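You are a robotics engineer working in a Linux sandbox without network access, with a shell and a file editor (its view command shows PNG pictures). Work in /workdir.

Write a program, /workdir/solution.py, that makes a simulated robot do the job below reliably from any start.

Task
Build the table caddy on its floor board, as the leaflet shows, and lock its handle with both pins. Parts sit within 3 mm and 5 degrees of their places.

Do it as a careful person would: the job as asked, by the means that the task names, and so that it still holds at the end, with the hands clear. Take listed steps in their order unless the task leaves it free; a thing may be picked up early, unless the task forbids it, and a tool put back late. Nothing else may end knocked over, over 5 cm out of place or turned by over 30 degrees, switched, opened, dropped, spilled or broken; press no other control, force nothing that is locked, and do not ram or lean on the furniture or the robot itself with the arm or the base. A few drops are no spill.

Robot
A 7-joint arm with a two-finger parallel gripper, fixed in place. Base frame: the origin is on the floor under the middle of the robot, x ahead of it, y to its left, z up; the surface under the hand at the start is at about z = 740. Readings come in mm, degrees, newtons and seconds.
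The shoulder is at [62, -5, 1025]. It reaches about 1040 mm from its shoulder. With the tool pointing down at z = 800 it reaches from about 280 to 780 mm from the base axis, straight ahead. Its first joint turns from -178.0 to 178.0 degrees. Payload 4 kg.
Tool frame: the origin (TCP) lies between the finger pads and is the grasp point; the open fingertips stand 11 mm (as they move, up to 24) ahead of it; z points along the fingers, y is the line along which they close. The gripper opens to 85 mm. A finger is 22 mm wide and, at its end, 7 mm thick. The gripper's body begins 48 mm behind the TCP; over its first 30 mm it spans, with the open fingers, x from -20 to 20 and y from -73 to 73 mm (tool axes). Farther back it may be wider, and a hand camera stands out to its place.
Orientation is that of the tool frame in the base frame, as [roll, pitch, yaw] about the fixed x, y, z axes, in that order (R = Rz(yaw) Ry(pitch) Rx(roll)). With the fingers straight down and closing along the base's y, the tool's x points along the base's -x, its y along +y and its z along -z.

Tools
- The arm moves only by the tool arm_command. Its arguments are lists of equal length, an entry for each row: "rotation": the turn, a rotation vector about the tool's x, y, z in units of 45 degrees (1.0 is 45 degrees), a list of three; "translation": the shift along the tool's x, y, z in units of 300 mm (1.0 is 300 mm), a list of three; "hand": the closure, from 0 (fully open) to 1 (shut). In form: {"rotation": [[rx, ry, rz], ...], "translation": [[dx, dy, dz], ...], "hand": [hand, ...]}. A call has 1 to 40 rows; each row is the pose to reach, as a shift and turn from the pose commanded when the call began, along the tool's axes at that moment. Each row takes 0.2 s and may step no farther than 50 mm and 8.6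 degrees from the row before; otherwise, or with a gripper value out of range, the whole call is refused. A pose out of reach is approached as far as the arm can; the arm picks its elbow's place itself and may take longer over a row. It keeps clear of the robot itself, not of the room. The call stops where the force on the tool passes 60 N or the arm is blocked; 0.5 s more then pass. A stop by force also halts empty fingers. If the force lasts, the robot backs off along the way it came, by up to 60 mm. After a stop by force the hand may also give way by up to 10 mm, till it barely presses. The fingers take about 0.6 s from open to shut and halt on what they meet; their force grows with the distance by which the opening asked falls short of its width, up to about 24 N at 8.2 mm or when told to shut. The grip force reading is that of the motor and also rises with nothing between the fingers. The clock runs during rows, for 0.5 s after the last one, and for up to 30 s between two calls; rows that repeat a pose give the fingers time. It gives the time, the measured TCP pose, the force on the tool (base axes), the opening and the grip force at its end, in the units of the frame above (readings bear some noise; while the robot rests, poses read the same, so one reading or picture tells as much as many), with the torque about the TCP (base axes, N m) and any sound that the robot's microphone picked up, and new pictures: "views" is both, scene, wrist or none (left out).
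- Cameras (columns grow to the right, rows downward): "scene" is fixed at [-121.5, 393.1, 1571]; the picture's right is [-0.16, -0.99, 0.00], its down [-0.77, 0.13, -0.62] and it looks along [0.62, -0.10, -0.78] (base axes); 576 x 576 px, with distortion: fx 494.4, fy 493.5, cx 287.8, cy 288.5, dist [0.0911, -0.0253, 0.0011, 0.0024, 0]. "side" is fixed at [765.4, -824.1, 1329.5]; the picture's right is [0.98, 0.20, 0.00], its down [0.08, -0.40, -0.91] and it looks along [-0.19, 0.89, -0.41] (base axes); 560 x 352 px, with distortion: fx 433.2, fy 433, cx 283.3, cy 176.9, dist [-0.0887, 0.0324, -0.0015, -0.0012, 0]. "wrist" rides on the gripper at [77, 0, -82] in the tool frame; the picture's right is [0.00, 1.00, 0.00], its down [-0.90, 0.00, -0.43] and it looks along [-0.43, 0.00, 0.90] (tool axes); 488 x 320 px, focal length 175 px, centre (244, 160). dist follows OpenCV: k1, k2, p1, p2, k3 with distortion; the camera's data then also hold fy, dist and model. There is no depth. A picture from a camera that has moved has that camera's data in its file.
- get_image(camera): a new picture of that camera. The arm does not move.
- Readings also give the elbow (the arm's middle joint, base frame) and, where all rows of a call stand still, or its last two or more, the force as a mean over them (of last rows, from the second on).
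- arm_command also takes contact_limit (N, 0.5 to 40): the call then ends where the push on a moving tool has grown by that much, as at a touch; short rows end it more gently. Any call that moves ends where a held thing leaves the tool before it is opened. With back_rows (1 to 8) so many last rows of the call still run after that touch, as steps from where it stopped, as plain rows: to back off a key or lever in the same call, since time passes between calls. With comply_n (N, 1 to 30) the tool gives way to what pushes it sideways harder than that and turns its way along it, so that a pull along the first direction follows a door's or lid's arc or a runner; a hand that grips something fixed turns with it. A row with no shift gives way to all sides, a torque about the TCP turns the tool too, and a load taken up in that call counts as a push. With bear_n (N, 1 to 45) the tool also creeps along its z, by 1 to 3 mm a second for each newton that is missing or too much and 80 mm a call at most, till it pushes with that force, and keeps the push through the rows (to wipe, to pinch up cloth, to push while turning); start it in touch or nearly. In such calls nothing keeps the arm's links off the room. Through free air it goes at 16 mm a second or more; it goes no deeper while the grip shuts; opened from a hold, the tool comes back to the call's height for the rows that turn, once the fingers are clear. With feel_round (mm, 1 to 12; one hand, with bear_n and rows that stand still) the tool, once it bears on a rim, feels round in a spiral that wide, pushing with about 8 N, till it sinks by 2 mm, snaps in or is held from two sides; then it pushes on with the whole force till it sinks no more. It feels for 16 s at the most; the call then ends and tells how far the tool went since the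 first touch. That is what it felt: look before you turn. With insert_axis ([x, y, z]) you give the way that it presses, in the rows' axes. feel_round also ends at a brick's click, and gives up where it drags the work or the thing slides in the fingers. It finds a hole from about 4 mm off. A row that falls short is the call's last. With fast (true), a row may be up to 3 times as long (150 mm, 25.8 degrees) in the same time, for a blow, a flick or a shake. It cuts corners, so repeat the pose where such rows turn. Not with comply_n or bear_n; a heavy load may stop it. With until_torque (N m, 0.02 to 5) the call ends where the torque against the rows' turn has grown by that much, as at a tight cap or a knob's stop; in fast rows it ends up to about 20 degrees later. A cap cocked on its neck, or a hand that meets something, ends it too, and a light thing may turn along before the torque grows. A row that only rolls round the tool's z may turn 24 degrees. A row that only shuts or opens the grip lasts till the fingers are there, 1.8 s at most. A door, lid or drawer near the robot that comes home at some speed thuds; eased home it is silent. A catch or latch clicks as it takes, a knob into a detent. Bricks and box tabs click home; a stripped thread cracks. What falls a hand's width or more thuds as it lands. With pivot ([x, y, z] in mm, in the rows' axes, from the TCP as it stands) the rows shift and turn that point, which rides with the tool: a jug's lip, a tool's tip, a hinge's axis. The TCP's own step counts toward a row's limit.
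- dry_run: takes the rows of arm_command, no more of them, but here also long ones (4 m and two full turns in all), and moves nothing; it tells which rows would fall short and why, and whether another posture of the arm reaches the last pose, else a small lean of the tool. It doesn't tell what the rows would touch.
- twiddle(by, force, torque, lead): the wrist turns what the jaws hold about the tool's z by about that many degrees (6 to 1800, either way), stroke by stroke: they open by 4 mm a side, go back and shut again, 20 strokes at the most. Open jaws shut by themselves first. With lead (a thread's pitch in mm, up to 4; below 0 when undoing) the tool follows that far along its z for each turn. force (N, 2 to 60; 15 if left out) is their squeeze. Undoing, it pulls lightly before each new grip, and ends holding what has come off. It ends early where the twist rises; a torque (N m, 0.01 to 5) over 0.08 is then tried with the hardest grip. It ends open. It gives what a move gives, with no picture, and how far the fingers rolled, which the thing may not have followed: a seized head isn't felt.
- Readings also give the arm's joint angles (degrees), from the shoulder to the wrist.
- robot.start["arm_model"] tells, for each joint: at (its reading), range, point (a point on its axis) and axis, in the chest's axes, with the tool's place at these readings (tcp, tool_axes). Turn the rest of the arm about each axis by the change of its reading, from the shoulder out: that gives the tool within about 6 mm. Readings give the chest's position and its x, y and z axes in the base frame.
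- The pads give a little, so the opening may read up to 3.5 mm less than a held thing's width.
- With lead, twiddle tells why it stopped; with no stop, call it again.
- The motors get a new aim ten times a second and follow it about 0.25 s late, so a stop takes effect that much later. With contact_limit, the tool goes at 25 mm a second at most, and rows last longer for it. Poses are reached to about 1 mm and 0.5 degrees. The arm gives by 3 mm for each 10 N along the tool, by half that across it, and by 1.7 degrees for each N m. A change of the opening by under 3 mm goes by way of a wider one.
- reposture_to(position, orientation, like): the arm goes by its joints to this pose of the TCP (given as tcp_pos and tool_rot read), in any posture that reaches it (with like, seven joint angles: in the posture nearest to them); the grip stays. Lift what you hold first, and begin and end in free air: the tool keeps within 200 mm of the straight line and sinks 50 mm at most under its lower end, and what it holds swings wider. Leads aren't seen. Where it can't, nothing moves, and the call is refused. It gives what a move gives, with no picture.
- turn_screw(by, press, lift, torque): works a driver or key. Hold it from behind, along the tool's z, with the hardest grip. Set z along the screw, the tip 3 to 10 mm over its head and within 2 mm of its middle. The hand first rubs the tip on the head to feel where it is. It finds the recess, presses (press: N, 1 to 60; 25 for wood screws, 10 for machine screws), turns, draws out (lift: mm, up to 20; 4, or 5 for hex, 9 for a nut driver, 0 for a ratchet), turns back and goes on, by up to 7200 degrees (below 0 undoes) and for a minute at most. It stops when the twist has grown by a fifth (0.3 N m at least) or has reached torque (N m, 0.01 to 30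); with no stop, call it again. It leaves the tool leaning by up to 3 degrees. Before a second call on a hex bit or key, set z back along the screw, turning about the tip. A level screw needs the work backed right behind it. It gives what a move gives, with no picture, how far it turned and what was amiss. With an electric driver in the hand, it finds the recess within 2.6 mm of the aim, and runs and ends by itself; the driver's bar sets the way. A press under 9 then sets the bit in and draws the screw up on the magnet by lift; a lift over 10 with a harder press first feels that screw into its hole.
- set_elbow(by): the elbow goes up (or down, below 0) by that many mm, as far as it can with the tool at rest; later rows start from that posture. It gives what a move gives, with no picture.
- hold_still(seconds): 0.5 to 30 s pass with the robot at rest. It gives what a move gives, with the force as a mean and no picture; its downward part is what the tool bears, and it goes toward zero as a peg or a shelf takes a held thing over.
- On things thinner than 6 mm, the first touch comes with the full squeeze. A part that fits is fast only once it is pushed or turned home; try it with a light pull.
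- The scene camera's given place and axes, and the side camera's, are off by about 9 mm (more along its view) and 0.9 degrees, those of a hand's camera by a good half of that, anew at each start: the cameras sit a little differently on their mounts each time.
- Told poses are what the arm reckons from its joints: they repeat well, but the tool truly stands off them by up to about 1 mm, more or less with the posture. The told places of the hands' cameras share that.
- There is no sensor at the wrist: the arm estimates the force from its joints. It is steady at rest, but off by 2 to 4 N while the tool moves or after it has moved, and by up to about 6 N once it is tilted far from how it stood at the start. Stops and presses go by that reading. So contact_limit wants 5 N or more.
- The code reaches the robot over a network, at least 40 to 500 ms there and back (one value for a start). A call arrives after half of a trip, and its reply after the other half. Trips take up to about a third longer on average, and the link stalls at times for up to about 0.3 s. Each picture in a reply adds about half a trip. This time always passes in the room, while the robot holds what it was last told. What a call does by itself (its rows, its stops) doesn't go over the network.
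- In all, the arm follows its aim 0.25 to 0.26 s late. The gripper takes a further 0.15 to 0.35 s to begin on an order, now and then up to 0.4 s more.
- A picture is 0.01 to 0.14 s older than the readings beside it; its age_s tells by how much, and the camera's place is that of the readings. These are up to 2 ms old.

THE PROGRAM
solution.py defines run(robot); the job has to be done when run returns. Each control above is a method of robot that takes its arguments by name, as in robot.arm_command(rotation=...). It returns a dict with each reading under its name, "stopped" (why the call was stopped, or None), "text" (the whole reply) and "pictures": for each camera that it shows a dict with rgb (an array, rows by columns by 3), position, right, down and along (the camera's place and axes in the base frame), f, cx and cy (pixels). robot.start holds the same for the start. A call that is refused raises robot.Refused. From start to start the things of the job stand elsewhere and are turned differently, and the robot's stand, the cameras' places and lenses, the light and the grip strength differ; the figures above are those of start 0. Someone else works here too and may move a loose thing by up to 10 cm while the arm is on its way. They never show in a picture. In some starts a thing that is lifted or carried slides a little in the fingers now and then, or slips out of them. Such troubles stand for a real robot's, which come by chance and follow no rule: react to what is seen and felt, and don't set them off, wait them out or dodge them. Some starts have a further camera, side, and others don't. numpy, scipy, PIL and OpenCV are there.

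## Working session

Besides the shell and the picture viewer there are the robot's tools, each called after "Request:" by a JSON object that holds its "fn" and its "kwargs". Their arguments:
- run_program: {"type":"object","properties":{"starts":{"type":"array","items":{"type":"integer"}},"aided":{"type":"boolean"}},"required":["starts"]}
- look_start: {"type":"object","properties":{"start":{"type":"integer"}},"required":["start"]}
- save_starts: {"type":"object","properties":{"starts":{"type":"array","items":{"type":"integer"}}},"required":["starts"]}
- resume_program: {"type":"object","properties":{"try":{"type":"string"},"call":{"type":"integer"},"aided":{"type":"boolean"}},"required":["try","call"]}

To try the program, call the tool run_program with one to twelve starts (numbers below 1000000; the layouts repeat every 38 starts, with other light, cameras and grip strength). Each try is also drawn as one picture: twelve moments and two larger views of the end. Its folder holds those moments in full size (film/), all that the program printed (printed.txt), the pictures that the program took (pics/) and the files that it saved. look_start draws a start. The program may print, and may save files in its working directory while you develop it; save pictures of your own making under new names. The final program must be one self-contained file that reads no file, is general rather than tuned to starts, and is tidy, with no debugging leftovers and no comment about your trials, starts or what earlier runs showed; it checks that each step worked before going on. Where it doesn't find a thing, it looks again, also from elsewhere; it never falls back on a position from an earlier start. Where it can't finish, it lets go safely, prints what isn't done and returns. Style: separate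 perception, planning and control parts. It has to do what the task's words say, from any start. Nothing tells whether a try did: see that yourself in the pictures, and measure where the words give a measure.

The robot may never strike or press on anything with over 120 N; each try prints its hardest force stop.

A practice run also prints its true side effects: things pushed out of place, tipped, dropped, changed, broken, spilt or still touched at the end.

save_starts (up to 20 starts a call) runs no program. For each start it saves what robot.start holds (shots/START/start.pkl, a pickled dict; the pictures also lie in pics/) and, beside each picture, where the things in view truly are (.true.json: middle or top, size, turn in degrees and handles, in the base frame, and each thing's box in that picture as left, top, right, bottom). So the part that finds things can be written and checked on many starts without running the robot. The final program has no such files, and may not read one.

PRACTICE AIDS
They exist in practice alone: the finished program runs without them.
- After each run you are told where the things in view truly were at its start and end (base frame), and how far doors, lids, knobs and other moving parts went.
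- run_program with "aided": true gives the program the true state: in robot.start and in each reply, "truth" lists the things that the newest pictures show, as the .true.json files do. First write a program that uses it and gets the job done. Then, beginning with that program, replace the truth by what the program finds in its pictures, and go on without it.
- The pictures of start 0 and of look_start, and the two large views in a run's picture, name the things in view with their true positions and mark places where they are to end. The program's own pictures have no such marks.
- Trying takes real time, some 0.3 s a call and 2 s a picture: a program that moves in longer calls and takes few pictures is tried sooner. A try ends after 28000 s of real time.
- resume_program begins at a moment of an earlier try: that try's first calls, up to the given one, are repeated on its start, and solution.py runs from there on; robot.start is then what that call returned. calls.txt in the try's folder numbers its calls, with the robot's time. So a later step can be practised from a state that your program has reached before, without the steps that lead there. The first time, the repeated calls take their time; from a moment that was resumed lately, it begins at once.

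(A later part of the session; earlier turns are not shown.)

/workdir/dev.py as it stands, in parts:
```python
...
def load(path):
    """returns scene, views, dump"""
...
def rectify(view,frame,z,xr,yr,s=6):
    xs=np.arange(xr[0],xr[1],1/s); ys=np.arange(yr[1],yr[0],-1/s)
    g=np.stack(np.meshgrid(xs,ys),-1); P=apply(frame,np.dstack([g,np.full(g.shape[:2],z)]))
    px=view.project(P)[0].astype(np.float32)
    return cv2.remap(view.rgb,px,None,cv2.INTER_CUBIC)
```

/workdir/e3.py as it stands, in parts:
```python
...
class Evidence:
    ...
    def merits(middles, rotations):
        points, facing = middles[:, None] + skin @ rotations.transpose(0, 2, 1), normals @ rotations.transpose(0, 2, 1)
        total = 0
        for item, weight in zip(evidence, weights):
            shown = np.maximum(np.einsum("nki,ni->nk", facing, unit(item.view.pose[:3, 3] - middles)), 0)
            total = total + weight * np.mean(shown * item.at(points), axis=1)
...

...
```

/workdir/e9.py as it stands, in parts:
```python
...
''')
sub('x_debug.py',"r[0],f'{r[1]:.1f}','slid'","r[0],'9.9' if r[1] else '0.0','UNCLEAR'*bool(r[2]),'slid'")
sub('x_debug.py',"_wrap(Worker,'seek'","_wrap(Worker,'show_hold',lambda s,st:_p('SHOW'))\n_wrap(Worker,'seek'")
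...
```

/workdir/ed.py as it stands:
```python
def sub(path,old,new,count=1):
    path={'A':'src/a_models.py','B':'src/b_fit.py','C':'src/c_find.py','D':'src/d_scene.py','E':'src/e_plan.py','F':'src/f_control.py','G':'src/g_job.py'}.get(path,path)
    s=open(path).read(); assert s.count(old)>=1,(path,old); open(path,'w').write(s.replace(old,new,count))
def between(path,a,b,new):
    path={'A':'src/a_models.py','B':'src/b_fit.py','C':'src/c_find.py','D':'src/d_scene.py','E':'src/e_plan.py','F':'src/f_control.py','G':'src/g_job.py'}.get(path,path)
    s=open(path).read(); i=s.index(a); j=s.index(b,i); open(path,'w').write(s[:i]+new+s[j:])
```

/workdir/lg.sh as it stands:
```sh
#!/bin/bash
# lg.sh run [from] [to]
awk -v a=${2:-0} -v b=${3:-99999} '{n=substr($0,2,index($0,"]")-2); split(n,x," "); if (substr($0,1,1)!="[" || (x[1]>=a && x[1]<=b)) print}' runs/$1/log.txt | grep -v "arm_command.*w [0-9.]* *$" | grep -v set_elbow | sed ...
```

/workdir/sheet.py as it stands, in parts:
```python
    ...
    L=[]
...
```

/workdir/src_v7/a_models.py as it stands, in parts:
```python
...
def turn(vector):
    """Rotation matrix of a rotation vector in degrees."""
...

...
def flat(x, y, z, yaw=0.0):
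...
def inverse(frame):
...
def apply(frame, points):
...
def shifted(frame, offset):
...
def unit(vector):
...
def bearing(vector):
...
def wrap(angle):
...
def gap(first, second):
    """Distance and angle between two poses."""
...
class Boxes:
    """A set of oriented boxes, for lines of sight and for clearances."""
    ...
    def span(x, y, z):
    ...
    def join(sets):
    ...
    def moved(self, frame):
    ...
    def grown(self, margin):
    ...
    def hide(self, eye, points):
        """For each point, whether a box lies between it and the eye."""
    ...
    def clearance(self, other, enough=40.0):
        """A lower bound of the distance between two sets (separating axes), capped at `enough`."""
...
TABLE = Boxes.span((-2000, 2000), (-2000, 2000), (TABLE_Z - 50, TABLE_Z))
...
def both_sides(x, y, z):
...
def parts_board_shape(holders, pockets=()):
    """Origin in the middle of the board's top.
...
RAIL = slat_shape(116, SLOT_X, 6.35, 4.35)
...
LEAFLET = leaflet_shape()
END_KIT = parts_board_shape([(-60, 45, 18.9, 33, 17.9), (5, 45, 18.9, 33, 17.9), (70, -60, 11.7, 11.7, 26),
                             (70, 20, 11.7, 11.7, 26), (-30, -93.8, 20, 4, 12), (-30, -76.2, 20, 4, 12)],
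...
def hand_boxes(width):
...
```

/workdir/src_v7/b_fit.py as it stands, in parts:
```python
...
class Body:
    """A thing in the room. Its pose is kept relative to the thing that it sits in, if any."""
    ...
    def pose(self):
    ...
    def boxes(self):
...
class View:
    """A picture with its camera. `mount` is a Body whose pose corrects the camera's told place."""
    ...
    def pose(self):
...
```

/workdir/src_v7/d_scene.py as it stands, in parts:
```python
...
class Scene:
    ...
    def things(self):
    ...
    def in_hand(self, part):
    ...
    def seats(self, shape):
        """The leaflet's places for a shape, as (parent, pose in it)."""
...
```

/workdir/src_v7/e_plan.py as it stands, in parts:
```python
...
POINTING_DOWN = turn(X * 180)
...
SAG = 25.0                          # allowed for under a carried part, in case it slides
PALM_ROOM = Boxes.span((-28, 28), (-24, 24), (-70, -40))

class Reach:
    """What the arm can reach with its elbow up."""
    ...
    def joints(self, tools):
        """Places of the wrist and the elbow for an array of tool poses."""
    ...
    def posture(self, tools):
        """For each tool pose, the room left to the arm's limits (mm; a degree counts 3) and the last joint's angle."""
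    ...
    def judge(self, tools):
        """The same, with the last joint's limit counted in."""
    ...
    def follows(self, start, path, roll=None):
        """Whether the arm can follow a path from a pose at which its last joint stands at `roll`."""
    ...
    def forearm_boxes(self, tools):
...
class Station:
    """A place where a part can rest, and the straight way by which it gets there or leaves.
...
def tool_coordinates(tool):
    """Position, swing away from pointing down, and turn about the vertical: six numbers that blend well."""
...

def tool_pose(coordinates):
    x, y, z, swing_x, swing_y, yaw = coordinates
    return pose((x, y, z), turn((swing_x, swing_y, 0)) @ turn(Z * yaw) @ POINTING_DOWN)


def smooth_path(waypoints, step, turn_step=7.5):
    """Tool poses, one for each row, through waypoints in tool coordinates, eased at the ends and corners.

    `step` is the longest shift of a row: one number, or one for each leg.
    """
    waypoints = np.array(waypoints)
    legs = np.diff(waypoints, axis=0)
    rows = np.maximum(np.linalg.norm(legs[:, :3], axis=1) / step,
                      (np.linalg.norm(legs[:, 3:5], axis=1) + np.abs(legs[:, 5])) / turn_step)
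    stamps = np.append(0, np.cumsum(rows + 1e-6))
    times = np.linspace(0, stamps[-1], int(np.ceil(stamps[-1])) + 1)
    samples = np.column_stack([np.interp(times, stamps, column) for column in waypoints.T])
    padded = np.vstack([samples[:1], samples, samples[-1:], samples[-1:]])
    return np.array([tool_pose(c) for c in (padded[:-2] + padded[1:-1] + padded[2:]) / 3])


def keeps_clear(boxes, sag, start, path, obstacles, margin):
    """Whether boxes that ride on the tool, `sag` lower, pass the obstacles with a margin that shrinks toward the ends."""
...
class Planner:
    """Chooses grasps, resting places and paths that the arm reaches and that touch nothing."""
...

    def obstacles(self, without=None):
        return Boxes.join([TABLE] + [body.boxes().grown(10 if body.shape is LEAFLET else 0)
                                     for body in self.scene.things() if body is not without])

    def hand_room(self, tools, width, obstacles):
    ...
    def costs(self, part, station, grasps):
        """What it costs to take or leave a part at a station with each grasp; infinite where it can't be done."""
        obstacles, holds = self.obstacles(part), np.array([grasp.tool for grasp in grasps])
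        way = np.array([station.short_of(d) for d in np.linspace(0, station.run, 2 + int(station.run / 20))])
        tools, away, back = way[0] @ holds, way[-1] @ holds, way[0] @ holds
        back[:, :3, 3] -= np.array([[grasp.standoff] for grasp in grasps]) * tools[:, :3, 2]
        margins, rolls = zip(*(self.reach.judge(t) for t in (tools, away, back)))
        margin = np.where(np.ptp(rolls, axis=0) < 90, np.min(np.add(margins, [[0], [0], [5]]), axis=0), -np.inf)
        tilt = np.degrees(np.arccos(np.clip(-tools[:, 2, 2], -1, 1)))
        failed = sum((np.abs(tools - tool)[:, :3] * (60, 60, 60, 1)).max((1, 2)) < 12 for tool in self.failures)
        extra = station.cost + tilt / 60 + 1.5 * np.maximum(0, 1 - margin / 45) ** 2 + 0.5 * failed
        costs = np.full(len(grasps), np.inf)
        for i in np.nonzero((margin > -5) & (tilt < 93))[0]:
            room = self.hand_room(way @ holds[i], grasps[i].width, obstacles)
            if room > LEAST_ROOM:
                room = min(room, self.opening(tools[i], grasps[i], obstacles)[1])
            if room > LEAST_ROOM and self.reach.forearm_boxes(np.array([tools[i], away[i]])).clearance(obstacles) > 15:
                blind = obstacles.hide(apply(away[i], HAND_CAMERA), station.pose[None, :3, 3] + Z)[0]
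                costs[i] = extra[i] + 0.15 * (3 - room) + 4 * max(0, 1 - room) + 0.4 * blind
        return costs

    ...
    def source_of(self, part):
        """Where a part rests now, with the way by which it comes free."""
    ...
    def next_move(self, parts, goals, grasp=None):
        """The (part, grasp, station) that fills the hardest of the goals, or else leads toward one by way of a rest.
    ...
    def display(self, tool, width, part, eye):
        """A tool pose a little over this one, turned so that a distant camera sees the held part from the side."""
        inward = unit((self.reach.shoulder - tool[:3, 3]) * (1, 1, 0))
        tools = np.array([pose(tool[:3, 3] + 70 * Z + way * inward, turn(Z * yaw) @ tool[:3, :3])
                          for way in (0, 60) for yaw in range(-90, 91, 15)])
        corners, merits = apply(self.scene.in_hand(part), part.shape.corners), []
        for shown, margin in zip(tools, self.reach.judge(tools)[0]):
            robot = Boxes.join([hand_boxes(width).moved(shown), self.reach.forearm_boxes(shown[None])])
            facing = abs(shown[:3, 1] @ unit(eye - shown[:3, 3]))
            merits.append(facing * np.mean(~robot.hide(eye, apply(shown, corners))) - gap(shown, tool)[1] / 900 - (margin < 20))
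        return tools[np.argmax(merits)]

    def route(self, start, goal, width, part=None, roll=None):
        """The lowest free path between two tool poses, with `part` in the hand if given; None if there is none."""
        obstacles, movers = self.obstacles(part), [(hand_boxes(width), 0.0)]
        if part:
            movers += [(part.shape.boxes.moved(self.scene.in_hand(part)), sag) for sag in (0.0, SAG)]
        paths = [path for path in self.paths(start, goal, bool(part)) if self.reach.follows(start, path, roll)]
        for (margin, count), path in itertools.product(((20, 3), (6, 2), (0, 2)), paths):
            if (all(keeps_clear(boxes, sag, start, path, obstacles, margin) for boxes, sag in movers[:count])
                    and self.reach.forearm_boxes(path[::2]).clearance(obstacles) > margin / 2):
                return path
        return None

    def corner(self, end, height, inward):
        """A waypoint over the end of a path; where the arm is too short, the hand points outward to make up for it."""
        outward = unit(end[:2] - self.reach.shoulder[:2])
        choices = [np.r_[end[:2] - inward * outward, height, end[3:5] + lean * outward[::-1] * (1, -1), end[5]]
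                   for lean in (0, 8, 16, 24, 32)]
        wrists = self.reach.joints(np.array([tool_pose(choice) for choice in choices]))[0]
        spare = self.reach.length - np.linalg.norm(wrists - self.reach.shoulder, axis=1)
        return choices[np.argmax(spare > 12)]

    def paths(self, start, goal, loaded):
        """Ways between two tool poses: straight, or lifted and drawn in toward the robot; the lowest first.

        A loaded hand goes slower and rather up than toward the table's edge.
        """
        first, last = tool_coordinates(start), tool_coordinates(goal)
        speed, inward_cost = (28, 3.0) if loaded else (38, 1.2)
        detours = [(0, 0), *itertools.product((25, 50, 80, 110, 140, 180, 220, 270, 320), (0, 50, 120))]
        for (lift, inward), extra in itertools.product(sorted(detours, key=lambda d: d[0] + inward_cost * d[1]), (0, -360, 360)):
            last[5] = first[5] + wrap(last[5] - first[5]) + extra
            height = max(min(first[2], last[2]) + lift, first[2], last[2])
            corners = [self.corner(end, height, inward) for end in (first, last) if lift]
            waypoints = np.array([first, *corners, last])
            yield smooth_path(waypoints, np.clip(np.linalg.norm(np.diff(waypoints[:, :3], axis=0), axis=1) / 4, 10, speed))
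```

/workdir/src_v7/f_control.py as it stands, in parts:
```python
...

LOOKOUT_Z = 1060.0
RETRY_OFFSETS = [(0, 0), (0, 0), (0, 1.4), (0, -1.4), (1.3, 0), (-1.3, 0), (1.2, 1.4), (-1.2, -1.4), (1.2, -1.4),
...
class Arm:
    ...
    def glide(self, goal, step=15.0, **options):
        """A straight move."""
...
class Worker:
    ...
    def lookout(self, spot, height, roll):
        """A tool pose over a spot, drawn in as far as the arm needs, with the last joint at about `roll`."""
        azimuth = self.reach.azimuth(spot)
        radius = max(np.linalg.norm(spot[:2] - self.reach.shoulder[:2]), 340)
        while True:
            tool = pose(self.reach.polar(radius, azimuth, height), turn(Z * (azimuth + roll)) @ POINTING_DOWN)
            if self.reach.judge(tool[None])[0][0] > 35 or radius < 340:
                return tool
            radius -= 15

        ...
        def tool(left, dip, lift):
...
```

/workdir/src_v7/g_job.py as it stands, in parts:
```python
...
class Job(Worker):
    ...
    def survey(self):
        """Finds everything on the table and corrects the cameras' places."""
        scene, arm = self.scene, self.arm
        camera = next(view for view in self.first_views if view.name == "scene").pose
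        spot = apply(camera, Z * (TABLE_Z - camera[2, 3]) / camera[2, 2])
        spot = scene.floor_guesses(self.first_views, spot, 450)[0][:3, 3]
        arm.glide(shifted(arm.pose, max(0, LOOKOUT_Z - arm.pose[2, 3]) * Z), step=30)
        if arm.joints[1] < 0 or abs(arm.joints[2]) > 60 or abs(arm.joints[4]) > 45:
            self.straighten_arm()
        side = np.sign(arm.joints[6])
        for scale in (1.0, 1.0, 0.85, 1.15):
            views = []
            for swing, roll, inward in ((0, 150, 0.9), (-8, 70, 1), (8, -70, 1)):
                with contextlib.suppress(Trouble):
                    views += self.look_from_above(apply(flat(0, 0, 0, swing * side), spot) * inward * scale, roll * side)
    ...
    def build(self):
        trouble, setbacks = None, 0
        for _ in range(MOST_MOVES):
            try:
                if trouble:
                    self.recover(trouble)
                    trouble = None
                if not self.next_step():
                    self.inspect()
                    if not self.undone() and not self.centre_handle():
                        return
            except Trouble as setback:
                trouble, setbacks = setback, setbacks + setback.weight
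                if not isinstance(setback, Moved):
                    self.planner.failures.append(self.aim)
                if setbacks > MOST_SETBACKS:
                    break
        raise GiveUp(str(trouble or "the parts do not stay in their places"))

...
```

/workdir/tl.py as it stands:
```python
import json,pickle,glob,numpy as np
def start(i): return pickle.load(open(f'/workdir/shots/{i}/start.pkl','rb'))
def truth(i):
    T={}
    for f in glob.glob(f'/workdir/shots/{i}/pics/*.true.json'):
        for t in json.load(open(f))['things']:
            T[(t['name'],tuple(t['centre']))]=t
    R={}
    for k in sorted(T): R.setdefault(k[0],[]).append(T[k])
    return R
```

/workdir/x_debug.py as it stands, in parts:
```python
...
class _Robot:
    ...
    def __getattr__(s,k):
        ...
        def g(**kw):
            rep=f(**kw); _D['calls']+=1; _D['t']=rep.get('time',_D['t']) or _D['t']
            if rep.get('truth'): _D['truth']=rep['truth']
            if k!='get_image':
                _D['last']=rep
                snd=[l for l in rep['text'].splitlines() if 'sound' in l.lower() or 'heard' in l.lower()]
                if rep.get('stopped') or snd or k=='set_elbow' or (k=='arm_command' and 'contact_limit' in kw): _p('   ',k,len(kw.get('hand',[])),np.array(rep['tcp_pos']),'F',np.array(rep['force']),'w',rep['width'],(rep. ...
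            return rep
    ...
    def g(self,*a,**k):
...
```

View /workdir/v/a.png

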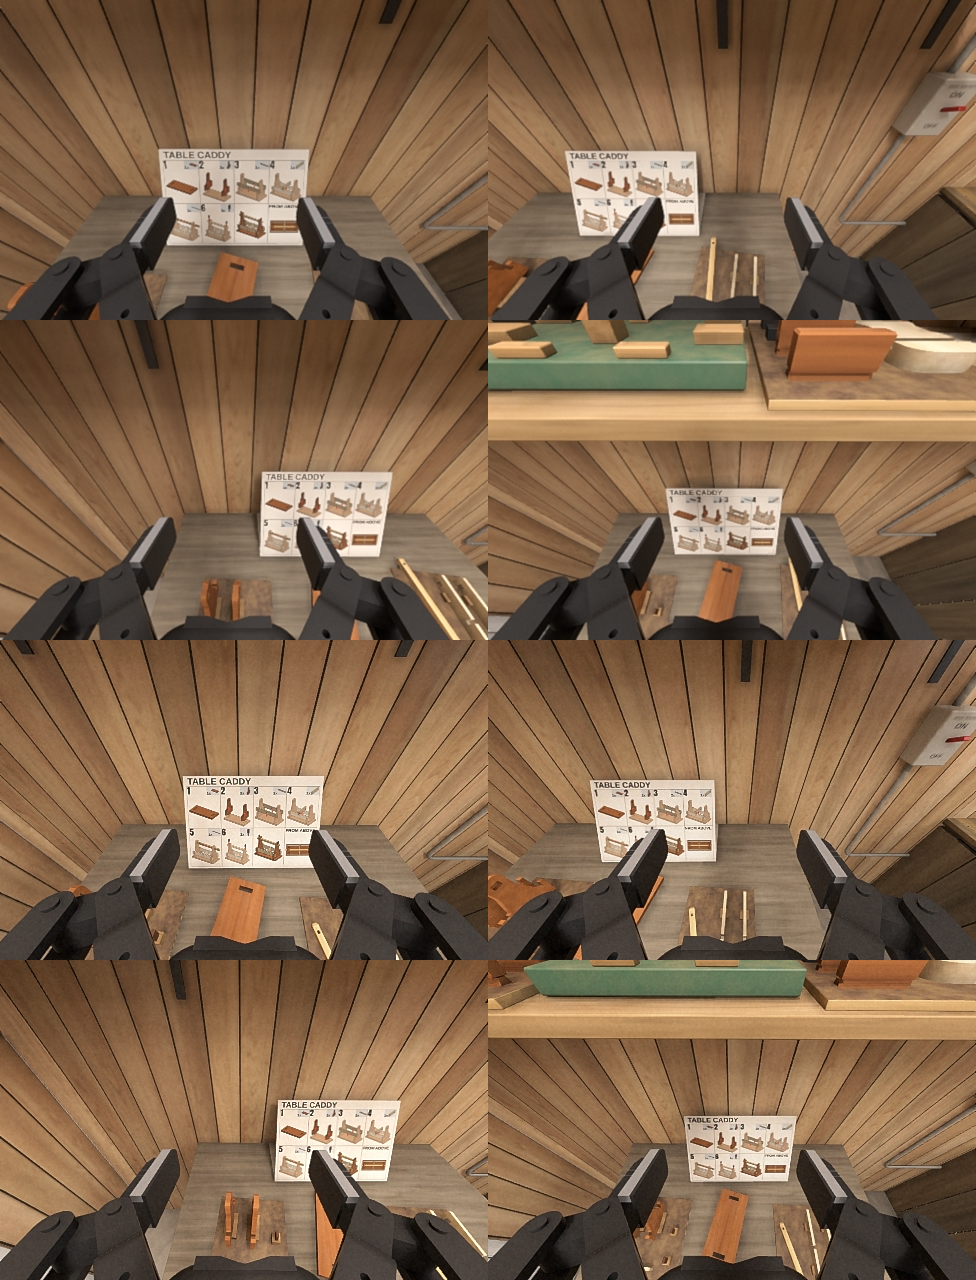

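```bash
cd /workdir && export OMP_NUM_THREADS=1 && cat > t56.py <<'EOF'
from dev import *
import json,collections
n=turn(Z*45)@X
for f in sorted(glob.glob('runs/025_*/up.pkl')):
    p=pickle.load(open(f,'rb'))[4]; im=p['rgb'].astype(float)
    for col in (60,244,430):
        prof=im[:,col-15:col+15].mean(1); g=np.linalg.norm(np.diff(prof,axis=0),axis=1)
        rows=[r+1 for r in range(2,135) if g[r]>=g[r-1] and g[r]>g[r+1] and g[r]>9]
        out=[]
        for r in rows[-3:]:
            ray=p['along']+p['right']*(col-p['cx'])/p['f']+p['down']*(r-p['cy'])/p['f']
            t=(1440-p['position'][2])/ray[2]; out.append((r,round((p['position']+t*ray)@n),round(ray[2]/(ray@n),3)))
        print(f[5:17],col,out,round(p['position']@n),p['position'][2])
names=collections.Counter()
for f in glob.glob('shots/*/pics/*.true.json')+glob.glob('shots/*/*.true.json'):
    d=json.load(open(f)); d=d if isinstance(d,list) else d.get('things',d)
    for t in d: names[t['name']]+=1
print(names)
LEAF=pickle.load(open('v/leaf.pkl','rb'))
for i in range(38):
    t=truth(i); s=start(i); L=t.get('caddy leaflet',[None])[0]
    pb=[round(np.array(b['centre'])@n) for b in t.get('parts board',[])]
    print(i,round(apply(LEAF[i],LEAFLET.middle)@n),L and (round(np.array(L['centre'])@n),L['yaw']),np.round(np.array(s['tcp_pos'])),round(np.array(s['tcp_pos'])@n),pb,end=' | ' if i%2==0 else '\n')
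EOF
python t56.py
```

```text
025_start301 60 [(97, 590, np.float64(-0.597)), (100, 586, np.float64(-0.618)), (120, 565, np.float64(-0.775))] 482 1504.5
025_start301 244 [(85, 606, np.float64(-0.519)), (100, 586, np.float64(-0.618)), (121, 564, np.float64(-0.783))] 482 1504.5
025_start301 430 [(98, 588, np.float64(-0.604)), (101, 585, np.float64(-0.625)), (121, 564, np.float64(-0.783))] 482 1504.5
025_start306 60 [(56, 660, np.float64(-0.357)), (76, 619, np.float64(-0.462)), (78, 616, np.float64(-0.473))] 481 1504.0
025_start306 244 [(55, 661, np.float64(-0.354)), (57, 657, np.float64(-0.363)), (79, 614, np.float64(-0.48))] 481 1504.0
025_start306 430 [(56, 658, np.float64(-0.36)), (58, 654, np.float64(-0.369)), (79, 614, np.float64(-0.48))] 481 1504.0
Counter({'end board': 234, 'side rail': 234, 'locking pin': 234, 'caddy floor': 117, 'short divider': 117, 'handle bar': 117, 'parts board': 114, 'caddy leaflet': 15})
0 817 (846, -45.0) [ 471.  271. 1026.] 525 [559, 556] | 1 911 None [483. 248. 986.] 517 [660]
2 837 None [ 354.  294. 1060.] 458 [550, 524] | 3 833 None [ 85. 499. 983.] 413 [527]
4 820 None [ 383.  253. 1018.] 450 [549] | 5 815 None [ 241.  376. 1081.] 436 [579]
6 1020 None [ 181.  424. 1062.] 428 [679] | 7 814 None [542. -37. 992.] 358 [569]
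8 815 None [ 442.  128. 1078.] 403 [564] | 9 783 None [ 159.  462. 1029.] 439 [540]
10 775 (795, -47.0) [ 170.  427. 1004.] 422 [509] | 11 861 None [ 143.  437. 1013.] 410 [624]
12 813 None [ 195.  428. 1001.] 440 [561] | 13 735 None [ 484.   22. 1090.] 358 [480]
14 824 None [ 261.  379. 1063.] 452 [516] | 15 940 None [ 178.  424. 1060.] 426 [627]
16 958 None [ 460.  -15. 1039.] 314 [] | 17 886 None [ 543.   27. 1016.] 403 [565]
18 874 None [ 193.  430. 1058.] 441 [639] | 19 923 None [ 143.  437. 1071.] 410 [685]
20 888 None [ 313.  337. 1075.] 460 [636] | 21 766 (796, -45.0) [457. 195. 982.] 461 [507]
22 857 None [ 522.  -20. 1006.] 355 [619] | 23 816 None [ 492.  166. 1040.] 466 [601]
24 904 None [ 315.  335. 1075.] 460 [552] | 25 794 None [ 529.  -21. 1002.] 359 [525]
26 739 None [ 449.   97. 1090.] 386 [489] | 27 867 None [ 455.   65. 1059.] 368 [585]
28 848 None [ 395.  177. 1084.] 404 [597] | 29 855 None [ 457.  175. 1064.] 447 [635]
30 831 None [ 339.  310. 1066.] 459 [557] | 31 928 None [ 474. -108. 1082.] 259 []
32 898 None [538. -78. 997.] 325 [610] | 33 925 None [ 450.   96. 1090.] 386 []
34 873 None [396. 208. 986.] 427 [580] | 35 773 (796, -45.0) [ 423.  180. 1042.] 426 [513]
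36 805 (825, -46.0) [ 416.  196. 1011.] 433 [531] | 37 921 None [ 288.  366. 1024.] 463 [630]
```

```bash
cd /workdir && export OMP_NUM_THREADS=1 && cat > t57.py <<'EOF'
from dev import *
LEAF=pickle.load(open('v/leaf.pkl','rb')); n=turn(Z*45)@X; ims=[]
for i in range(38):
    s=start(i); v=View('scene',s['pictures']['scene'],Body('m',None),Boxes.join([]))
    F=flat(0,0,740,-45); im=rectify(v,F,0,(-600,600),(100,1250),s=0.14).copy()
    def px(P): q=apply(inverse(F),P); return (int((q[0]+600)*0.14),int((1250-q[1])*0.14))
    cv2.putText(im,str(i),(2,12),0,0.45,(255,0,0))
    for d in (300,400,1000,1100): cv2.line(im,(0,int((1250-d)*0.14)),(8,int((1250-d)*0.14)),(0,255,0))
    ims.append(im)
ims+=[ims[0]*0]*2
cv2.imwrite('v/a.png',np.vstack([np.hstack(ims[k:k+8]) for k in range(0,40,8)])[...,::-1])
EOF
python t57.py
```

```text
(no output)
```

View /workdir/v/a.png

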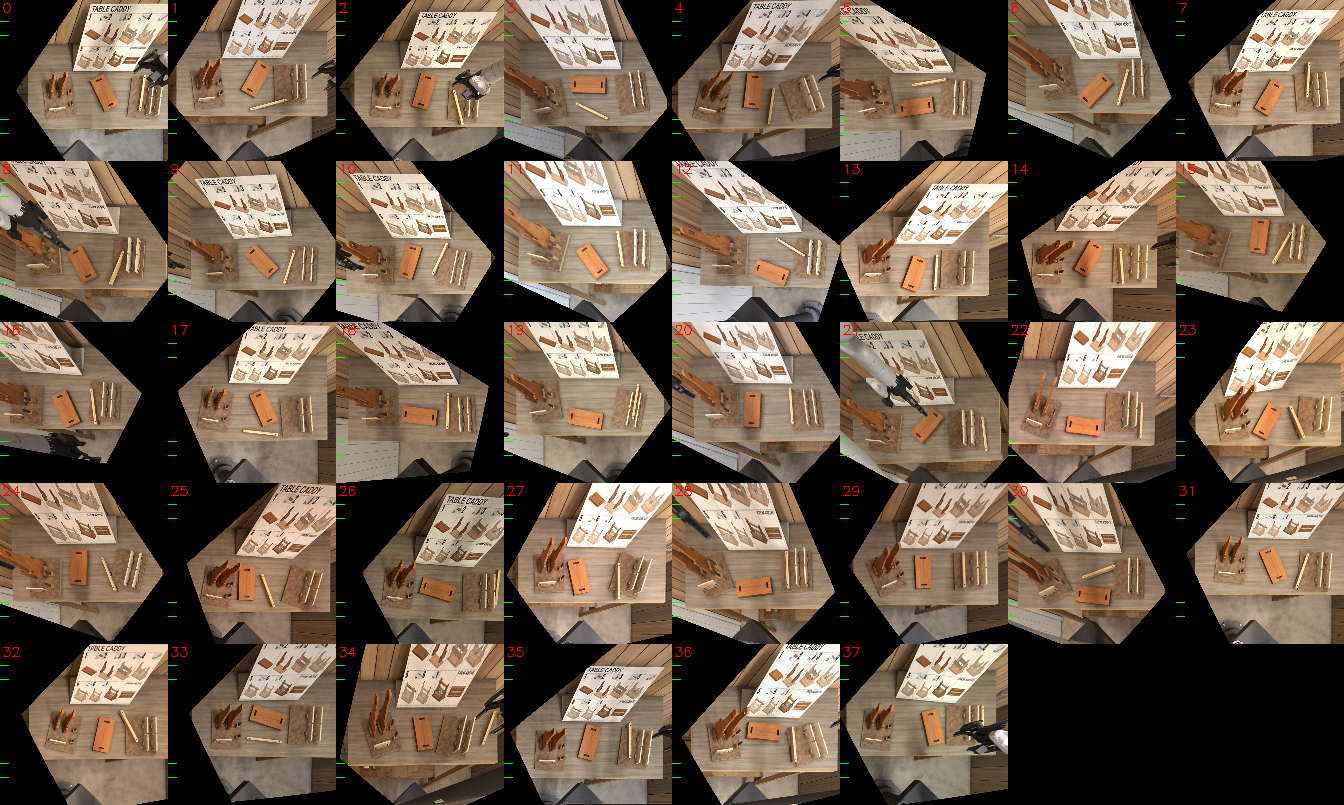

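```bash
cd /workdir && export OMP_NUM_THREADS=1 && cat > t58.py <<'EOF'
from dev import *
import re
n=turn(Z*45)@X; out={}
for run in sorted(glob.glob('runs/0[12]*_start*')):
    fs=sorted(glob.glob(run+'/d0*_up.pkl'))
    if not fs or not glob.glob(run+'/pics/005_scene.png'): continue
    i=int(run.split('start')[1])%38
    if i in out: continue
    try: sc,views,d=load(fs[0])
    except Exception as e: continue
    import json
    v=[v for v in views if v.name=='scene'][0]
    v.rgb=cv2.imread(run+'/pics/000_scene.png')[...,::-1].copy()
    F=flat(0,0,740,-45); t0=apply(inverse(F),sc.leaflet.pose[:3,3])
    im=rectify(v,F,0,(t0[0]-300,t0[0]+300),(t0[1]-520,t0[1]-330),s=0.5).astype(float)
    g=np.median(np.linalg.norm(im[2:]-im[:-2],axis=2),axis=1); r=g.argmax()+1
    out[i]=(round(t0[1]),round(330+2*r),round(g.max()),round(bearing(sc.leaflet.pose[:3,0])))
for i in sorted(out): print(i,out[i],end='; ')
st=start(0); r=Reach(st); print(r.shoulder,r.upper_arm,r.forearm,r.hand)
EOF
python t58.py
```

```text
0 (751, 514, 10, -45); 1 (850, 414, 103, -45); 2 (756, 414, 99, -44); 3 (742, 404, 92, -46); 4 (743, 404, 67, -44); 5 (758, 414, 116, -45); 6 (819, 378, 104, -43); 7 (726, 384, 75, -44); 8 (741, 400, 75, -47); 10 (700, 406, 72, -47); 11 (804, 414, 94, -45); 12 (735, 388, 61, -43); 14 (756, 412, 74, -44); 15 (845, 404, 96, -44); 16 (888, 396, 37, -48); 17 (801, 408, 101, -46); 18 (799, 410, 101, -44); 19 (853, 410, 106, -45); 24 (800, 408, 73, -44); 25 (745, 402, 119, -48); 26 (681, 386, 35, -48); 27 (788, 400, 71, -46); 29 (801, 416, 85, -45); 33 (846, 408, 86, -44); 35 (702, 408, 117, -45); 36 (729, 386, 50, -46); 37 (834, 390, 89, -51); [  60.     0.  1024.9] 420.7260034749458 314.4303579491014 309.5002100160838
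```

```bash
cd /workdir && export OMP_NUM_THREADS=1 OPENBLAS_NUM_THREADS=1 && cat > e14.py <<'EOF'
from ed import *
sub('A','''END_KIT = parts_board_shape(''','''SHELF = Boxes.span((-900, 900), (-150, 300), (678, 850))     # on the wall over the table, in the leaflet's frame
END_KIT = parts_board_shape(''')
sub('E','''        return Boxes.join([TABLE] + [body.boxes().grown(10 if body.shape is LEAFLET else 0)
                                     for body in self.scene.things() if body is not without])
''','''        leaflet, things = self.scene.leaflet, self.scene.things()
        room = [TABLE] + [leaflet.boxes().grown(10), SHELF.moved(leaflet.pose)] * (leaflet in things)
        return Boxes.join(room + [body.boxes() for body in things if body not in (without, leaflet)])

    def arm_room(self, tool):
        """How far the arm is from its limits and the forearm from the things in the room, in mm."""
        return min(self.reach.judge(tool[None])[0][0], self.reach.forearm_boxes(tool[None]).clearance(self.obstacles()) + 25)
''')
sub('E','''        for shown, margin in zip(tools, self.reach.judge(tools)[0]):
''','''        for shown in tools:
''')
sub('E','''            merits.append(facing * np.mean(~robot.hide(eye, apply(shown, corners))) - gap(shown, tool)[1] / 900 - (margin < 20))
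''','''            in_sight = np.mean(~robot.hide(eye, apply(shown, corners)))
            merits.append(facing * in_sight - gap(shown, tool)[1] / 900 - (self.arm_room(shown) < 30))
''')
sub('F','if self.reach.judge(tool[None])[0][0] > 35 or radius < 340:','if self.planner.arm_room(tool) > 35 or radius < 340:')
sub('F','LOOKOUT_Z = 1060.0','LOOKOUT_Z = 1040.0      # over all that is on the table, with the wrist under the shelf')
sub('G','arm.glide(shifted(arm.pose, max(0, LOOKOUT_Z - arm.pose[2, 3]) * Z), step=30)','arm.glide(shifted(arm.pose, (LOOKOUT_Z - arm.pose[2, 3]) * Z), step=30)')
sub('x_debug.py',"if 'sound' in l.lower() or 'heard' in l.lower()]","if 'sound' in l.lower() or 'heard' in l.lower() or 'leant' in l]\n                if any('leant' in l for l in snd): print('LEANT',_D['calls'],snd)")
EOF
python e14.py && cat > t59.py <<'EOF'
from dev import *
sc,views,d=load('runs/022_start301/d180_up.pkl')
st=start(301%38); reach=Reach(st); pl=Planner(sc,reach)
part=sc.parts['side rail 1']
goals=[[Station(loc,par,depth=36)] for par,loc in sc.seats(RAIL)]
_,g,s=pl.next_move([part],goals); tool=pl.source_of(part).pose@g.tool@pose(-g.standoff*Z)
print(np.round(tool,2),reach.judge(tool[None]),tool_coordinates(tool))
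a=pose((330,330,1040),turn(Z*(45-60))@POINTING_DOWN); print(reach.judge(a[None]))
for p in list(pl.paths(a,tool,False))[:9]:
    r,ro=reach.posture(p); print(len(p),reach.follows(a,p),np.round(r[::3]),np.round(np.unwrap(ro,period=360)[::3]))
EOF
python t59.py
```

```text
[[  0.     0.61   0.79 511.09]
 [  0.    -0.79   0.61  46.98]
 [  1.     0.    -0.   844.79]
 [  0.     0.     0.     1.  ]] (array([7.43]), array([-150.33])) [511.09  46.98 844.79  54.75 -71.34  37.51]
(array([109.17]), array([-65.71]))
21 False [ 117.   99.   16.  -49. -111. -102.  -26.] [-64. -53. -32. 116. 162. 194. 208.]
55 False [ 112.  135.  120.   93.   64.   34.    3.  -27.  -37.  -67.  -91. -109. -117. -114. -101.  -79.  -50.  -17.    7.] [ -68.  -82.  -98. -113. -128. -140. -148. -132.  -63.  -52.  -57.  -64.  -72.  -80.  -91. -105. -120. -138. -150.]
69 False [ 111.  130.  131.  110.   88.   66.   42.   17.   -8.  -29.  -35.  -58.  -79.  -97. -110. -117. -117. -110.  -96.  -78.  -55.  -30.   -2.] [-64. -46. -27.  -7.  13.  34.  56.  80. 110. 165. 256. 302. 333. 360. 387. 413. 439. 463. 486. 508. 527. 546. 564.]
27 False [115. 110.  34. -24. -50. -71. -69. -48. -12.] [-64. -53. -35.  13. 102. 144. 171. 192. 207.]
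61 False [111. 129. 133. 102.  73.  46.  21.  -2. -21. -36. -46. -51. -53. -66. -73. -75. -71. -63. -52. -29.   7.] [ -67.  -82.  -97. -112. -126. -139. -150. -156. -154. -139. -123. -117. -120. -125. -133. -143. -153. -165. -173. -157. -150.]
75 False [111. 125. 141. 121.  97.  74.  52.  32.  13.  -5. -20. -32. -41. -48. -51. -52. -62. -70. -74. -75. -72. -66. -57. -49. -13.] [-64. -46. -27.  -7.  13.  33.  55.  77. 102. 130. 164. 206. 252. 294. 329. 359. 386. 413. 438. 462. 485. 508. 529. 552. 567.]
27 False [115. 110.  34. -24. -50. -71. -69. -48. -12.] [-64. -53. -35.  13. 102. 144. 171. 192. 207.]
61 False [111. 129. 133. 102.  73.  46.  21.  -2. -21. -36. -46. -51. -53. -66. -73. -75. -71. -63. -52. -29.   7.] [ -67.  -82.  -97. -112. -126. -139. -150. -156. -154. -139. -123. -117. -120. -125. -133. -143. -153. -165. -173. -157. -150.]
75 False [111. 125. 141. 121.  97.  74.  52.  32.  13.  -5. -20. -32. -41. -48. -51. -52. -62. -70. -74. -75. -72. -66. -57. -49. -13.] [-64. -46. -27.  -7.  13.  33.  55.  77. 102. 130. 164. 206. 252. 294. 329. 359. 386. 413. 438. 462. 485. 508. 529. 552. 567.]
```

```bash
cd /workdir && export OMP_NUM_THREADS=1 OPENBLAS_NUM_THREADS=1 && cat > e15.py <<'EOF'
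from ed import *
between('E','def tool_pose(coordinates):','def smooth_path','''def tool_poses(coordinates):
    """The tool poses for rows of these six numbers."""
    coordinates = np.asarray(coordinates)
    tools = np.tile(np.eye(4), (len(coordinates), 1, 1))
    tools[:, :3, 3] = coordinates[:, :3]
    tools[:, :3, :3] = turn(coordinates[:, 3:] * (1, 1, 0)) @ turn(coordinates[:, 3:] * Z) @ POINTING_DOWN
    return tools


''')
sub('E','return np.array([tool_pose(c) for c in (padded[:-2] + padded[1:-1] + padded[2:]) / 3])','return tool_poses((padded[:-2] + padded[1:-1] + padded[2:]) / 3)')
s=open('src/e_plan.py').read(); i=s.index('    def route(self')
s=s[:i]+'''    def route(self, start, goal, width, part=None, roll=None):
        """A free path between two tool poses, with `part` in the hand if given; None if there is none.

        Wide margins go before plain ways.
        """
        obstacles, movers = self.obstacles(part), [(hand_boxes(width), 0.0)]
        if part:
            movers += [(part.shape.boxes.moved(self.scene.in_hand(part)), sag) for sag in (0.0, SAG)]

        @functools.cache
        def paths(ways):
            found = []
            for waypoints in ways(tool_coordinates(start), tool_coordinates(goal), bool(part)):
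                lengths = np.linalg.norm(np.diff(waypoints[:, :3], axis=0), axis=1)
                found.append(smooth_path(waypoints, np.clip(lengths / 4, 10, LOADED_STEP if part else EMPTY_STEP)))
            return [path for path in found if self.reach.follows(start, path, roll)]

        for (margin, count), ways in itertools.product(((20, 3), (6, 2), (0, 2)), (self.plain_ways, self.winding_ways)):
            for path in paths(ways):
                if (self.reach.forearm_boxes(path[::2]).clearance(obstacles) > margin / 2
                        and all(keeps_clear(boxes, sag, start, path, obstacles, margin) for boxes, sag in movers[:count])):
                    return path
        return None

    def corner(self, end, height, inward):
        """A waypoint over the end of a path; where the arm lacks room, the hand points outward to make up for it."""
        outward = unit(end[:2] - self.reach.shoulder[:2])
        choices = [np.r_[end[:2] - inward * outward, height, end[3:5] + lean * outward[::-1] * (1, -1), end[5]]
                   for lean in (0, 8, 16, 24, 32)]
        tools, shelf = tool_poses(choices), self.fixtures()
        spare = self.reach.length - np.linalg.norm(self.reach.joints(tools)[0] - self.reach.shoulder, axis=1)
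        fits = (length > 12 and self.reach.forearm_boxes(tool[None]).clearance(shelf) > 12 for tool, length in zip(tools, spare))
        return next(itertools.compress(choices, fits), choices[0])

    def plain_ways(self, first, last, loaded):
        """Waypoints between two tool poses: straight, or lifted and drawn in toward the robot; the lowest first.

        A loaded hand goes rather up than toward the table's edge.
        """
        detours = [(0, 0), *itertools.product((25, 50, 80, 110, 140, 180, 220, 270, 320), (0, 50, 120))]
        for lift, inward in sorted(detours, key=lambda detour: detour[0] + (3.0 if loaded else 1.2) * detour[1]):
            height = max(min(first[2], last[2]) + lift, first[2], last[2])
            waypoints = np.array([first, *(self.corner(end, height, inward) for end in (first, last) if lift), last])
            for extra in (0, -360, 360):
                waypoints[len(waypoints) // 2:, 5] = first[5] + wrap(last[5] - first[5]) + extra
                yield waypoints

    def winding_ways(self, first, last, loaded):
        """Waypoints scattered about the straight way, the shortest way first."""
        random, ways = np.random.default_rng(0), []
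        for extra in random.choice((0, 0, -360, 360), 600):
            last[5] = first[5] + wrap(last[5] - first[5]) + extra
            shares = np.sort(random.uniform(-0.3, 1.3, (2, 3)).clip(0, 1), axis=0)[:, [0, 0, 0, 1, 1, 2]]
            vias = first + shares * (last - first) + random.normal(size=(2, 6)) * (80, 80, 0, 6, 6, 0) * random.uniform(0.3, 1.5)
            vias[:, 2] += random.uniform(0, 200) + random.uniform(0, 40, 2)
            if self.reach.posture(tool_poses(vias))[0].min() > 0:
                ways.append(np.array([first, *vias, last]))
        return sorted(ways, key=lambda way: np.linalg.norm(np.diff(way, axis=0), axis=1).sum())[:200]
'''
open('src/e_plan.py','w').write(s)
between('E','    def obstacles(self, without=None):','    def arm_room','''    def fixtures(self):
        """The table, the leaflet and the shelf over it."""
        leaflet = self.scene.leaflet
        return Boxes.join([TABLE] + [leaflet.boxes().grown(10), SHELF.moved(leaflet.pose)] * (leaflet in self.scene.placed))

    def obstacles(self, without=None):
        bodies = [body for body in self.scene.things() if body not in (without, self.scene.leaflet)]
        return Boxes.join([self.fixtures()] + [body.boxes() for body in bodies])

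''')
sub('E','tools, shelf = tool_poses(choices), self.fixtures()','tools, fixtures = tool_poses(choices), self.fixtures()')
sub('E','.clearance(shelf) > 12','.clearance(fixtures) > 12')
sub('E','''PALM_ROOM =''','''EMPTY_STEP, LOADED_STEP = 38.0, 28.0     # the longest shift of a row through free air
PALM_ROOM =''')
sub('E','+ 0.5 * failed','+ 0.5 * failed ** 2')
sub('E','np.nonzero((margin > -5) & (tilt < 93))[0]','np.nonzero((margin > -5) & (tilt < 93) & (failed < 3))[0]')
sub('G','''                if not isinstance(setback, Moved):
                    self.planner.failures.append(self.aim)
''','''                if isinstance(setback, Stuck):
                    self.planner.failures.clear()
                elif not isinstance(setback, Moved):
                    self.planner.failures.append(self.aim)
''')
EOF
python e15.py; grep -n "tool_pose(" src/*.py; sed -i '$d' t59.py; sed -i '$d' t59.py; cat >> t59.py <<'EOF'
t=time.time(); p=pl.route(a,tool,28,None,-65); print(time.time()-t, p is not None and np.array([tool_coordinates(x) for x in p[::4]]))
EOF
python t59.py | tail -12
```

```text
 [ 452.12  -55.23 1051.53    0.93  -27.89  -51.1 ]
 [ 468.16  -97.52 1044.79    9.29  -33.99  -70.43]
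 [ 484.21 -139.81 1038.04   17.64  -40.1   -89.76]
 [ 500.25 -182.1  1031.3    26.    -46.2  -109.09]
 [ 516.29 -224.39 1024.55   34.36  -52.3  -128.42]
 [ 532.33 -266.68 1017.81   42.72  -58.4  -147.76]
 [ 547.04 -302.7  1009.68   50.63  -64.22 -167.61]
 [ 543.05 -251.06  982.32   52.24  -66.06  165.22]
 [ 535.95 -184.83  951.76   52.8   -67.23  136.84]
 [ 528.84 -118.6   921.2    53.35  -68.41  108.46]
 [ 521.74  -52.36  890.63   53.91  -69.58   80.08]
 [ 514.64   13.87  860.07   54.47  -70.75   51.7 ]]
```

```bash
cd /workdir && export OMP_NUM_THREADS=1 OPENBLAS_NUM_THREADS=1 && python - <<'EOF'
from ed import *
sub('A','''SHELF = Boxes.span((-900, 900), (-150, 300), (678, 850))     # on the wall over the table, in the leaflet's frame
''','''# In the leaflet's frame: the wall shelf that overhangs the table, and whatever stands beyond the table's two ends.
SURROUNDINGS = Boxes.join([Boxes.span((-900, 900), (-150, 300), (678, 850)), *both_sides((680, 900), (-900, 300), (0, 850))])
''')
sub('E','''        """The table, the leaflet and the shelf over it."""
        leaflet = self.scene.leaflet
        return Boxes.join([TABLE] + [leaflet.boxes().grown(10), SHELF.moved(leaflet.pose)] * (leaflet in self.scene.placed))
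''','''        """The table and, once the leaflet is found, that and the furniture round it."""
        leaflet = self.scene.leaflet
        if leaflet not in self.scene.placed:
            return TABLE
        return Boxes.join([TABLE, leaflet.boxes().grown(10), SURROUNDINGS.moved(leaflet.pose)])
''')
EOF
(python sim.py "range(0,38,2)" > o1.txt 2>&1 &); for s in 304 305 308; do echo == $s; ./lg.sh 022_start$s 90 400 | grep -v "hold \|follow_up.*True\|taken\|arm_command\|EXAMINE\|pushed" | cut -c1-130 | awk '/DROP|STALE/{c=14} c-->0'; done
```

```text
== 304
[126 231] DROP side rail 2 [636.73 156.2 1028.03]
[127 233] TROUBLE the robot refused a move: row 5 steps farther than a row can; nothing moved
[130 239] TROUBLE the side rail 2 is not where it was
[130 239] SEEK side rail 2 [508.42 350.05 1042.48]
[140 248] find side rail 2 True [710.7 75.43 760.55 26.27 -76.77 -123.98] 0.96 err [0.7 -0.6 -0.4] tilt 63
[152 266] find side rail 2 True [709.89 75.11 760.54 25.77 -76.21 -123.92] 0.95 err [-0.1 -0.9 -0.5] tilt 63
[152 266] STALE floor board [54.3 -38.46 0. ]
[152 266] TROUBLE no way to bring the side rail 2 to its place
[157 288] follow_up floor board False moved [0. 0. 0. 0. 0. 0.] sc0.22/102 wr0.27/76 si0.32/47 err [54.4 -39.4 -0.7] tilt 0
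[157 288] SEEK floor board [564.43 291.56 747.35]
[167 297] follow_up floor board False moved [0. 0. 0. 0. 0. 0.] wr0.25/77 sc0.24/104 wr0.32/75 err [54.4 -39.4 -0.7] tilt 0
[167 297] find floor board True [510.45 329.24 755.96 -0.01 -0.02 70.27] 0.80 err [0.5 -1.8 -0. ] tilt 0
[167 297] SEEK side rail 2 [710.15 75.33 760.5 ]
[189 323] find side rail 2 True [709.37 74.77 760.94 26.06 -76.29 -124.16] 0.92 err [-0.6 -1.2 -0.1] tilt 63
[189 323] SEEK handle bar [686.31 146.62 756.4 ]
[211 352] find handle bar True [685.93 146.73 756.45 -0.53 1.06 -143.33] 0.94 err [-0.1 -1.3 -0.6] tilt 0
[211 352] TROUBLE no way to bring the side rail 2 to its place
[216 371] SEEK side rail 2 [710.18 75.29 760.71]
[238 396] find side rail 2 True [709.36 74.8 761.02 26.08 -76.33 -124.16] 0.91 err [-0.6 -1.2 0. ] tilt 63
[238 396] SEEK handle bar [686.05 146.55 756.6 ]
== 305
[117 237] DROP side rail 2 [513.73 496.28 1030.77]
[121 247] TROUBLE the side rail 2 is not where it was
[121 247] SEEK side rail 2 [478.12 538.62 891.04]
[132 259] find side rail 2 True [543.62 512.78 759.79 81.96 -49.16 -47.65] 0.99 err [-1.4 0.8 -0.2] tilt 90
[144 280] find side rail 2 True [543.68 512.43 760.12 80.73 -48.43 -48.06] 0.98 err [-1.3 0.4 0.1] tilt 90
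[144 280] TAKE side rail 2 ROUGH w36 tip[75. 0. 0.] tilt15
[156 315] PUT None [239.18 466.89 744.17 17.64 118.67 117.73] ROUGH w36 tip[75. 0. 0.] tilt15
[156 315] LAY [239.18 466.89 744.17 17.64 118.67 117.73]
[163 333] TAKE side rail 2 w36 tip[-19. -1. 0.] tilt15
[177 373] PUT end kit [-60. 45. 116. 69.28 69.28 -69.28] w36 tip[-19. -1. 0.] tilt75
[196 405] TAKE side rail 2 w8 tip[41. 0. -8.] tilt75
[209 436] PUT floor board [0. 42. 42. 0. 0. 0.] w8 tip[41. 0. -8.] tilt15
[245 494] TAKE side rail 1 w8 tip[-20. 0. -8.] tilt0
[257 519] PUT floor board [0. -42. 42. 0. 0. 0.] w8 tip[-20. 0. -8.] tilt0
[314 610] STALE floor board [-64.57 -7.82 0. ]
[314 610] TAKE handle bar w16 tip[-56. 0. -7.] tilt3
[320 626] follow_up handle bar False moved [0. 0. 0. 0. 0. 0.] wr0.23/122 sc0.38/91 err [9. 49.7 2.8] tilt 7
[320 626] TROUBLE the handle bar is not where it was
[320 626] SEEK handle bar [411.97 310.67 753.83]
[330 637] follow_up handle bar False moved [0. 0. 0. 0. 0. 0.] wr0.34/78 sc0.28/101 wr0.39/79 err [9. 49.7 2.8] tilt 7
[330 637] find handle bar True [451.97 280.71 758.78 32.89 -137.05 -98.82] 0.78 err [49. 19.7 7.8] tilt 7
[342 661] find handle bar True [443.09 276.99 757.68 32.41 -133.29 -102.8 ] 0.77 err [40.1 16. 6.7] tilt 7
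[342 661] follow_up floor board False moved [0. 0. 0. 0. 0. 0.] sc0.26/102 wr0.23/54 si0.18/45 err [56.5 143.9 0.1] tilt 0
[342 661] find floor board True [367.49 347.23 755.52 -0.02 -0.03 37.49] 0.77 err [-0.5 0.2 -0.5] tilt 0
[342 661] TAKE handle bar w16 tip[-70. -9. 0.] tilt28
[361 720] TROUBLE the arm did not get through
[367 728] TROUBLE the arm did not get through
[373 735] TROUBLE the arm did not get through
== 308
[154 285] STALE floor board [-44.13 24.67 0. ]
[154 285] TAKE divider w8 tip[0. 0. -3.] tilt0
[166 307] PUT floor board [0. 0. 42. 0. 0. 90.] w8 tip[0. 0. -3.] tilt0
[170 313] follow_up floor board False moved [0. 0. 0. 0. 0. 0.] wr0.23/74 sc0.49/97 err [-43.4 24.5 -0.4] tilt 0
[170 313] TROUBLE the floor board is not where it was
[170 313] SEEK floor board [342.63 482.47 747.62]
[180 324] follow_up floor board False moved [0. 0. 0. 0. 0. 0.] wr0.21/46 sc0.32/99 wr0.26/74 err [-43.4 24.5 -0.4] tilt 0
[180 324] find floor board True [388.56 459.14 754.93 -0.01 0.02 38.24] 0.65 err [2.6 1.1 -1.1] tilt 0
[180 324] PUT floor board [0. 0. 42. 0. 0. 90.] w8 tip[0. 0. -3.] tilt0
[202 362] STALE handle bar [33.93 -73.26 0. ]
[202 362] TAKE handle bar w16 tip[75. 0. -7.] tilt1
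[207 372] follow_up handle bar False moved [0. 0. 0. 0. 0. 0.] wr0.19/80 sc0.20/91 err [33.8 -74.2 -0.2] tilt 0
[207 372] TROUBLE the handle bar is not where it was
[207 372] SEEK handle bar [428.84 224.85 747.84]
[217 384] follow_up handle bar False moved [0. 0. 0. 0. 0. 0.] wr0.21/75 sc0.24/107 wr0.20/75 err [33.8 -74.2 -0.2] tilt 0
[217 384] find handle bar True [397.41 300.14 748.58 1.62 0.91 36.53] 0.97 err [2.4 1.1 0.6] tilt 0
[229 403] find handle bar True [394.91 298.58 747.51 -1.25 3.09 -143.6 ] 0.94 err [-0.1 -0.4 -0.5] tilt 0
[229 403] TAKE handle bar w16 tip[56. 0. -7.] tilt3
[242 431] DROP handle bar [190.38 301.23 900.55]
[246 439] TROUBLE the handle bar is not where it was
[246 439] SEEK handle bar [192.04 305. 901.64]
[256 449] find handle bar True [359.57 55.7 927.75 19.69 4.73 -42.72] 0.65 err [270.6 -192.3 919.8] tilt 90
[268 473] find handle bar True [179.12 198.16 1021.89 -20.72 -86.04 -47.93] 0.66 err [90.1 -49.8 1013.9] tilt 90
[268 473] TAKE handle bar w16 tip[29. 1. 0.] tilt14
[273 489] follow_up handle bar False moved [0. 0. 0. 0. 0. 0.] wr0.30/119 sc0.18/141 err [90.1 -49.8 1013.9] tilt 90
[273 489] TROUBLE the handle bar is not where it was
[273 489] SEEK handle bar [179.12 198.16 1021.89]
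[283 500] follow_up handle bar False moved [0. 0. 0. 0. 0. 0.] wr0.43/60 sc0.66/141 wr0.29/93 err [90.1 -49.8 1013.9] tilt 90
[283 500] find handle bar True [521.77 -101.31 921.5 -74.68 24.59 -43.69] 0.85 err [432.8 -349.3 913.5] tilt 90
[295 524] find handle bar True [789.57 -343.5 914.51 6.96 44.07 119.61] 0.66 err [700.6 -591.5 906.5] tilt 90
[295 524] TAKE handle bar w16 tip[38. -7. 0.] tilt56
[300 541] follow_up handle bar False moved [0. 0. 0. 0. 0. 0.] wr0.28/122 sc0.00/0 err [700.6 -591.5 906.5] tilt 90
```

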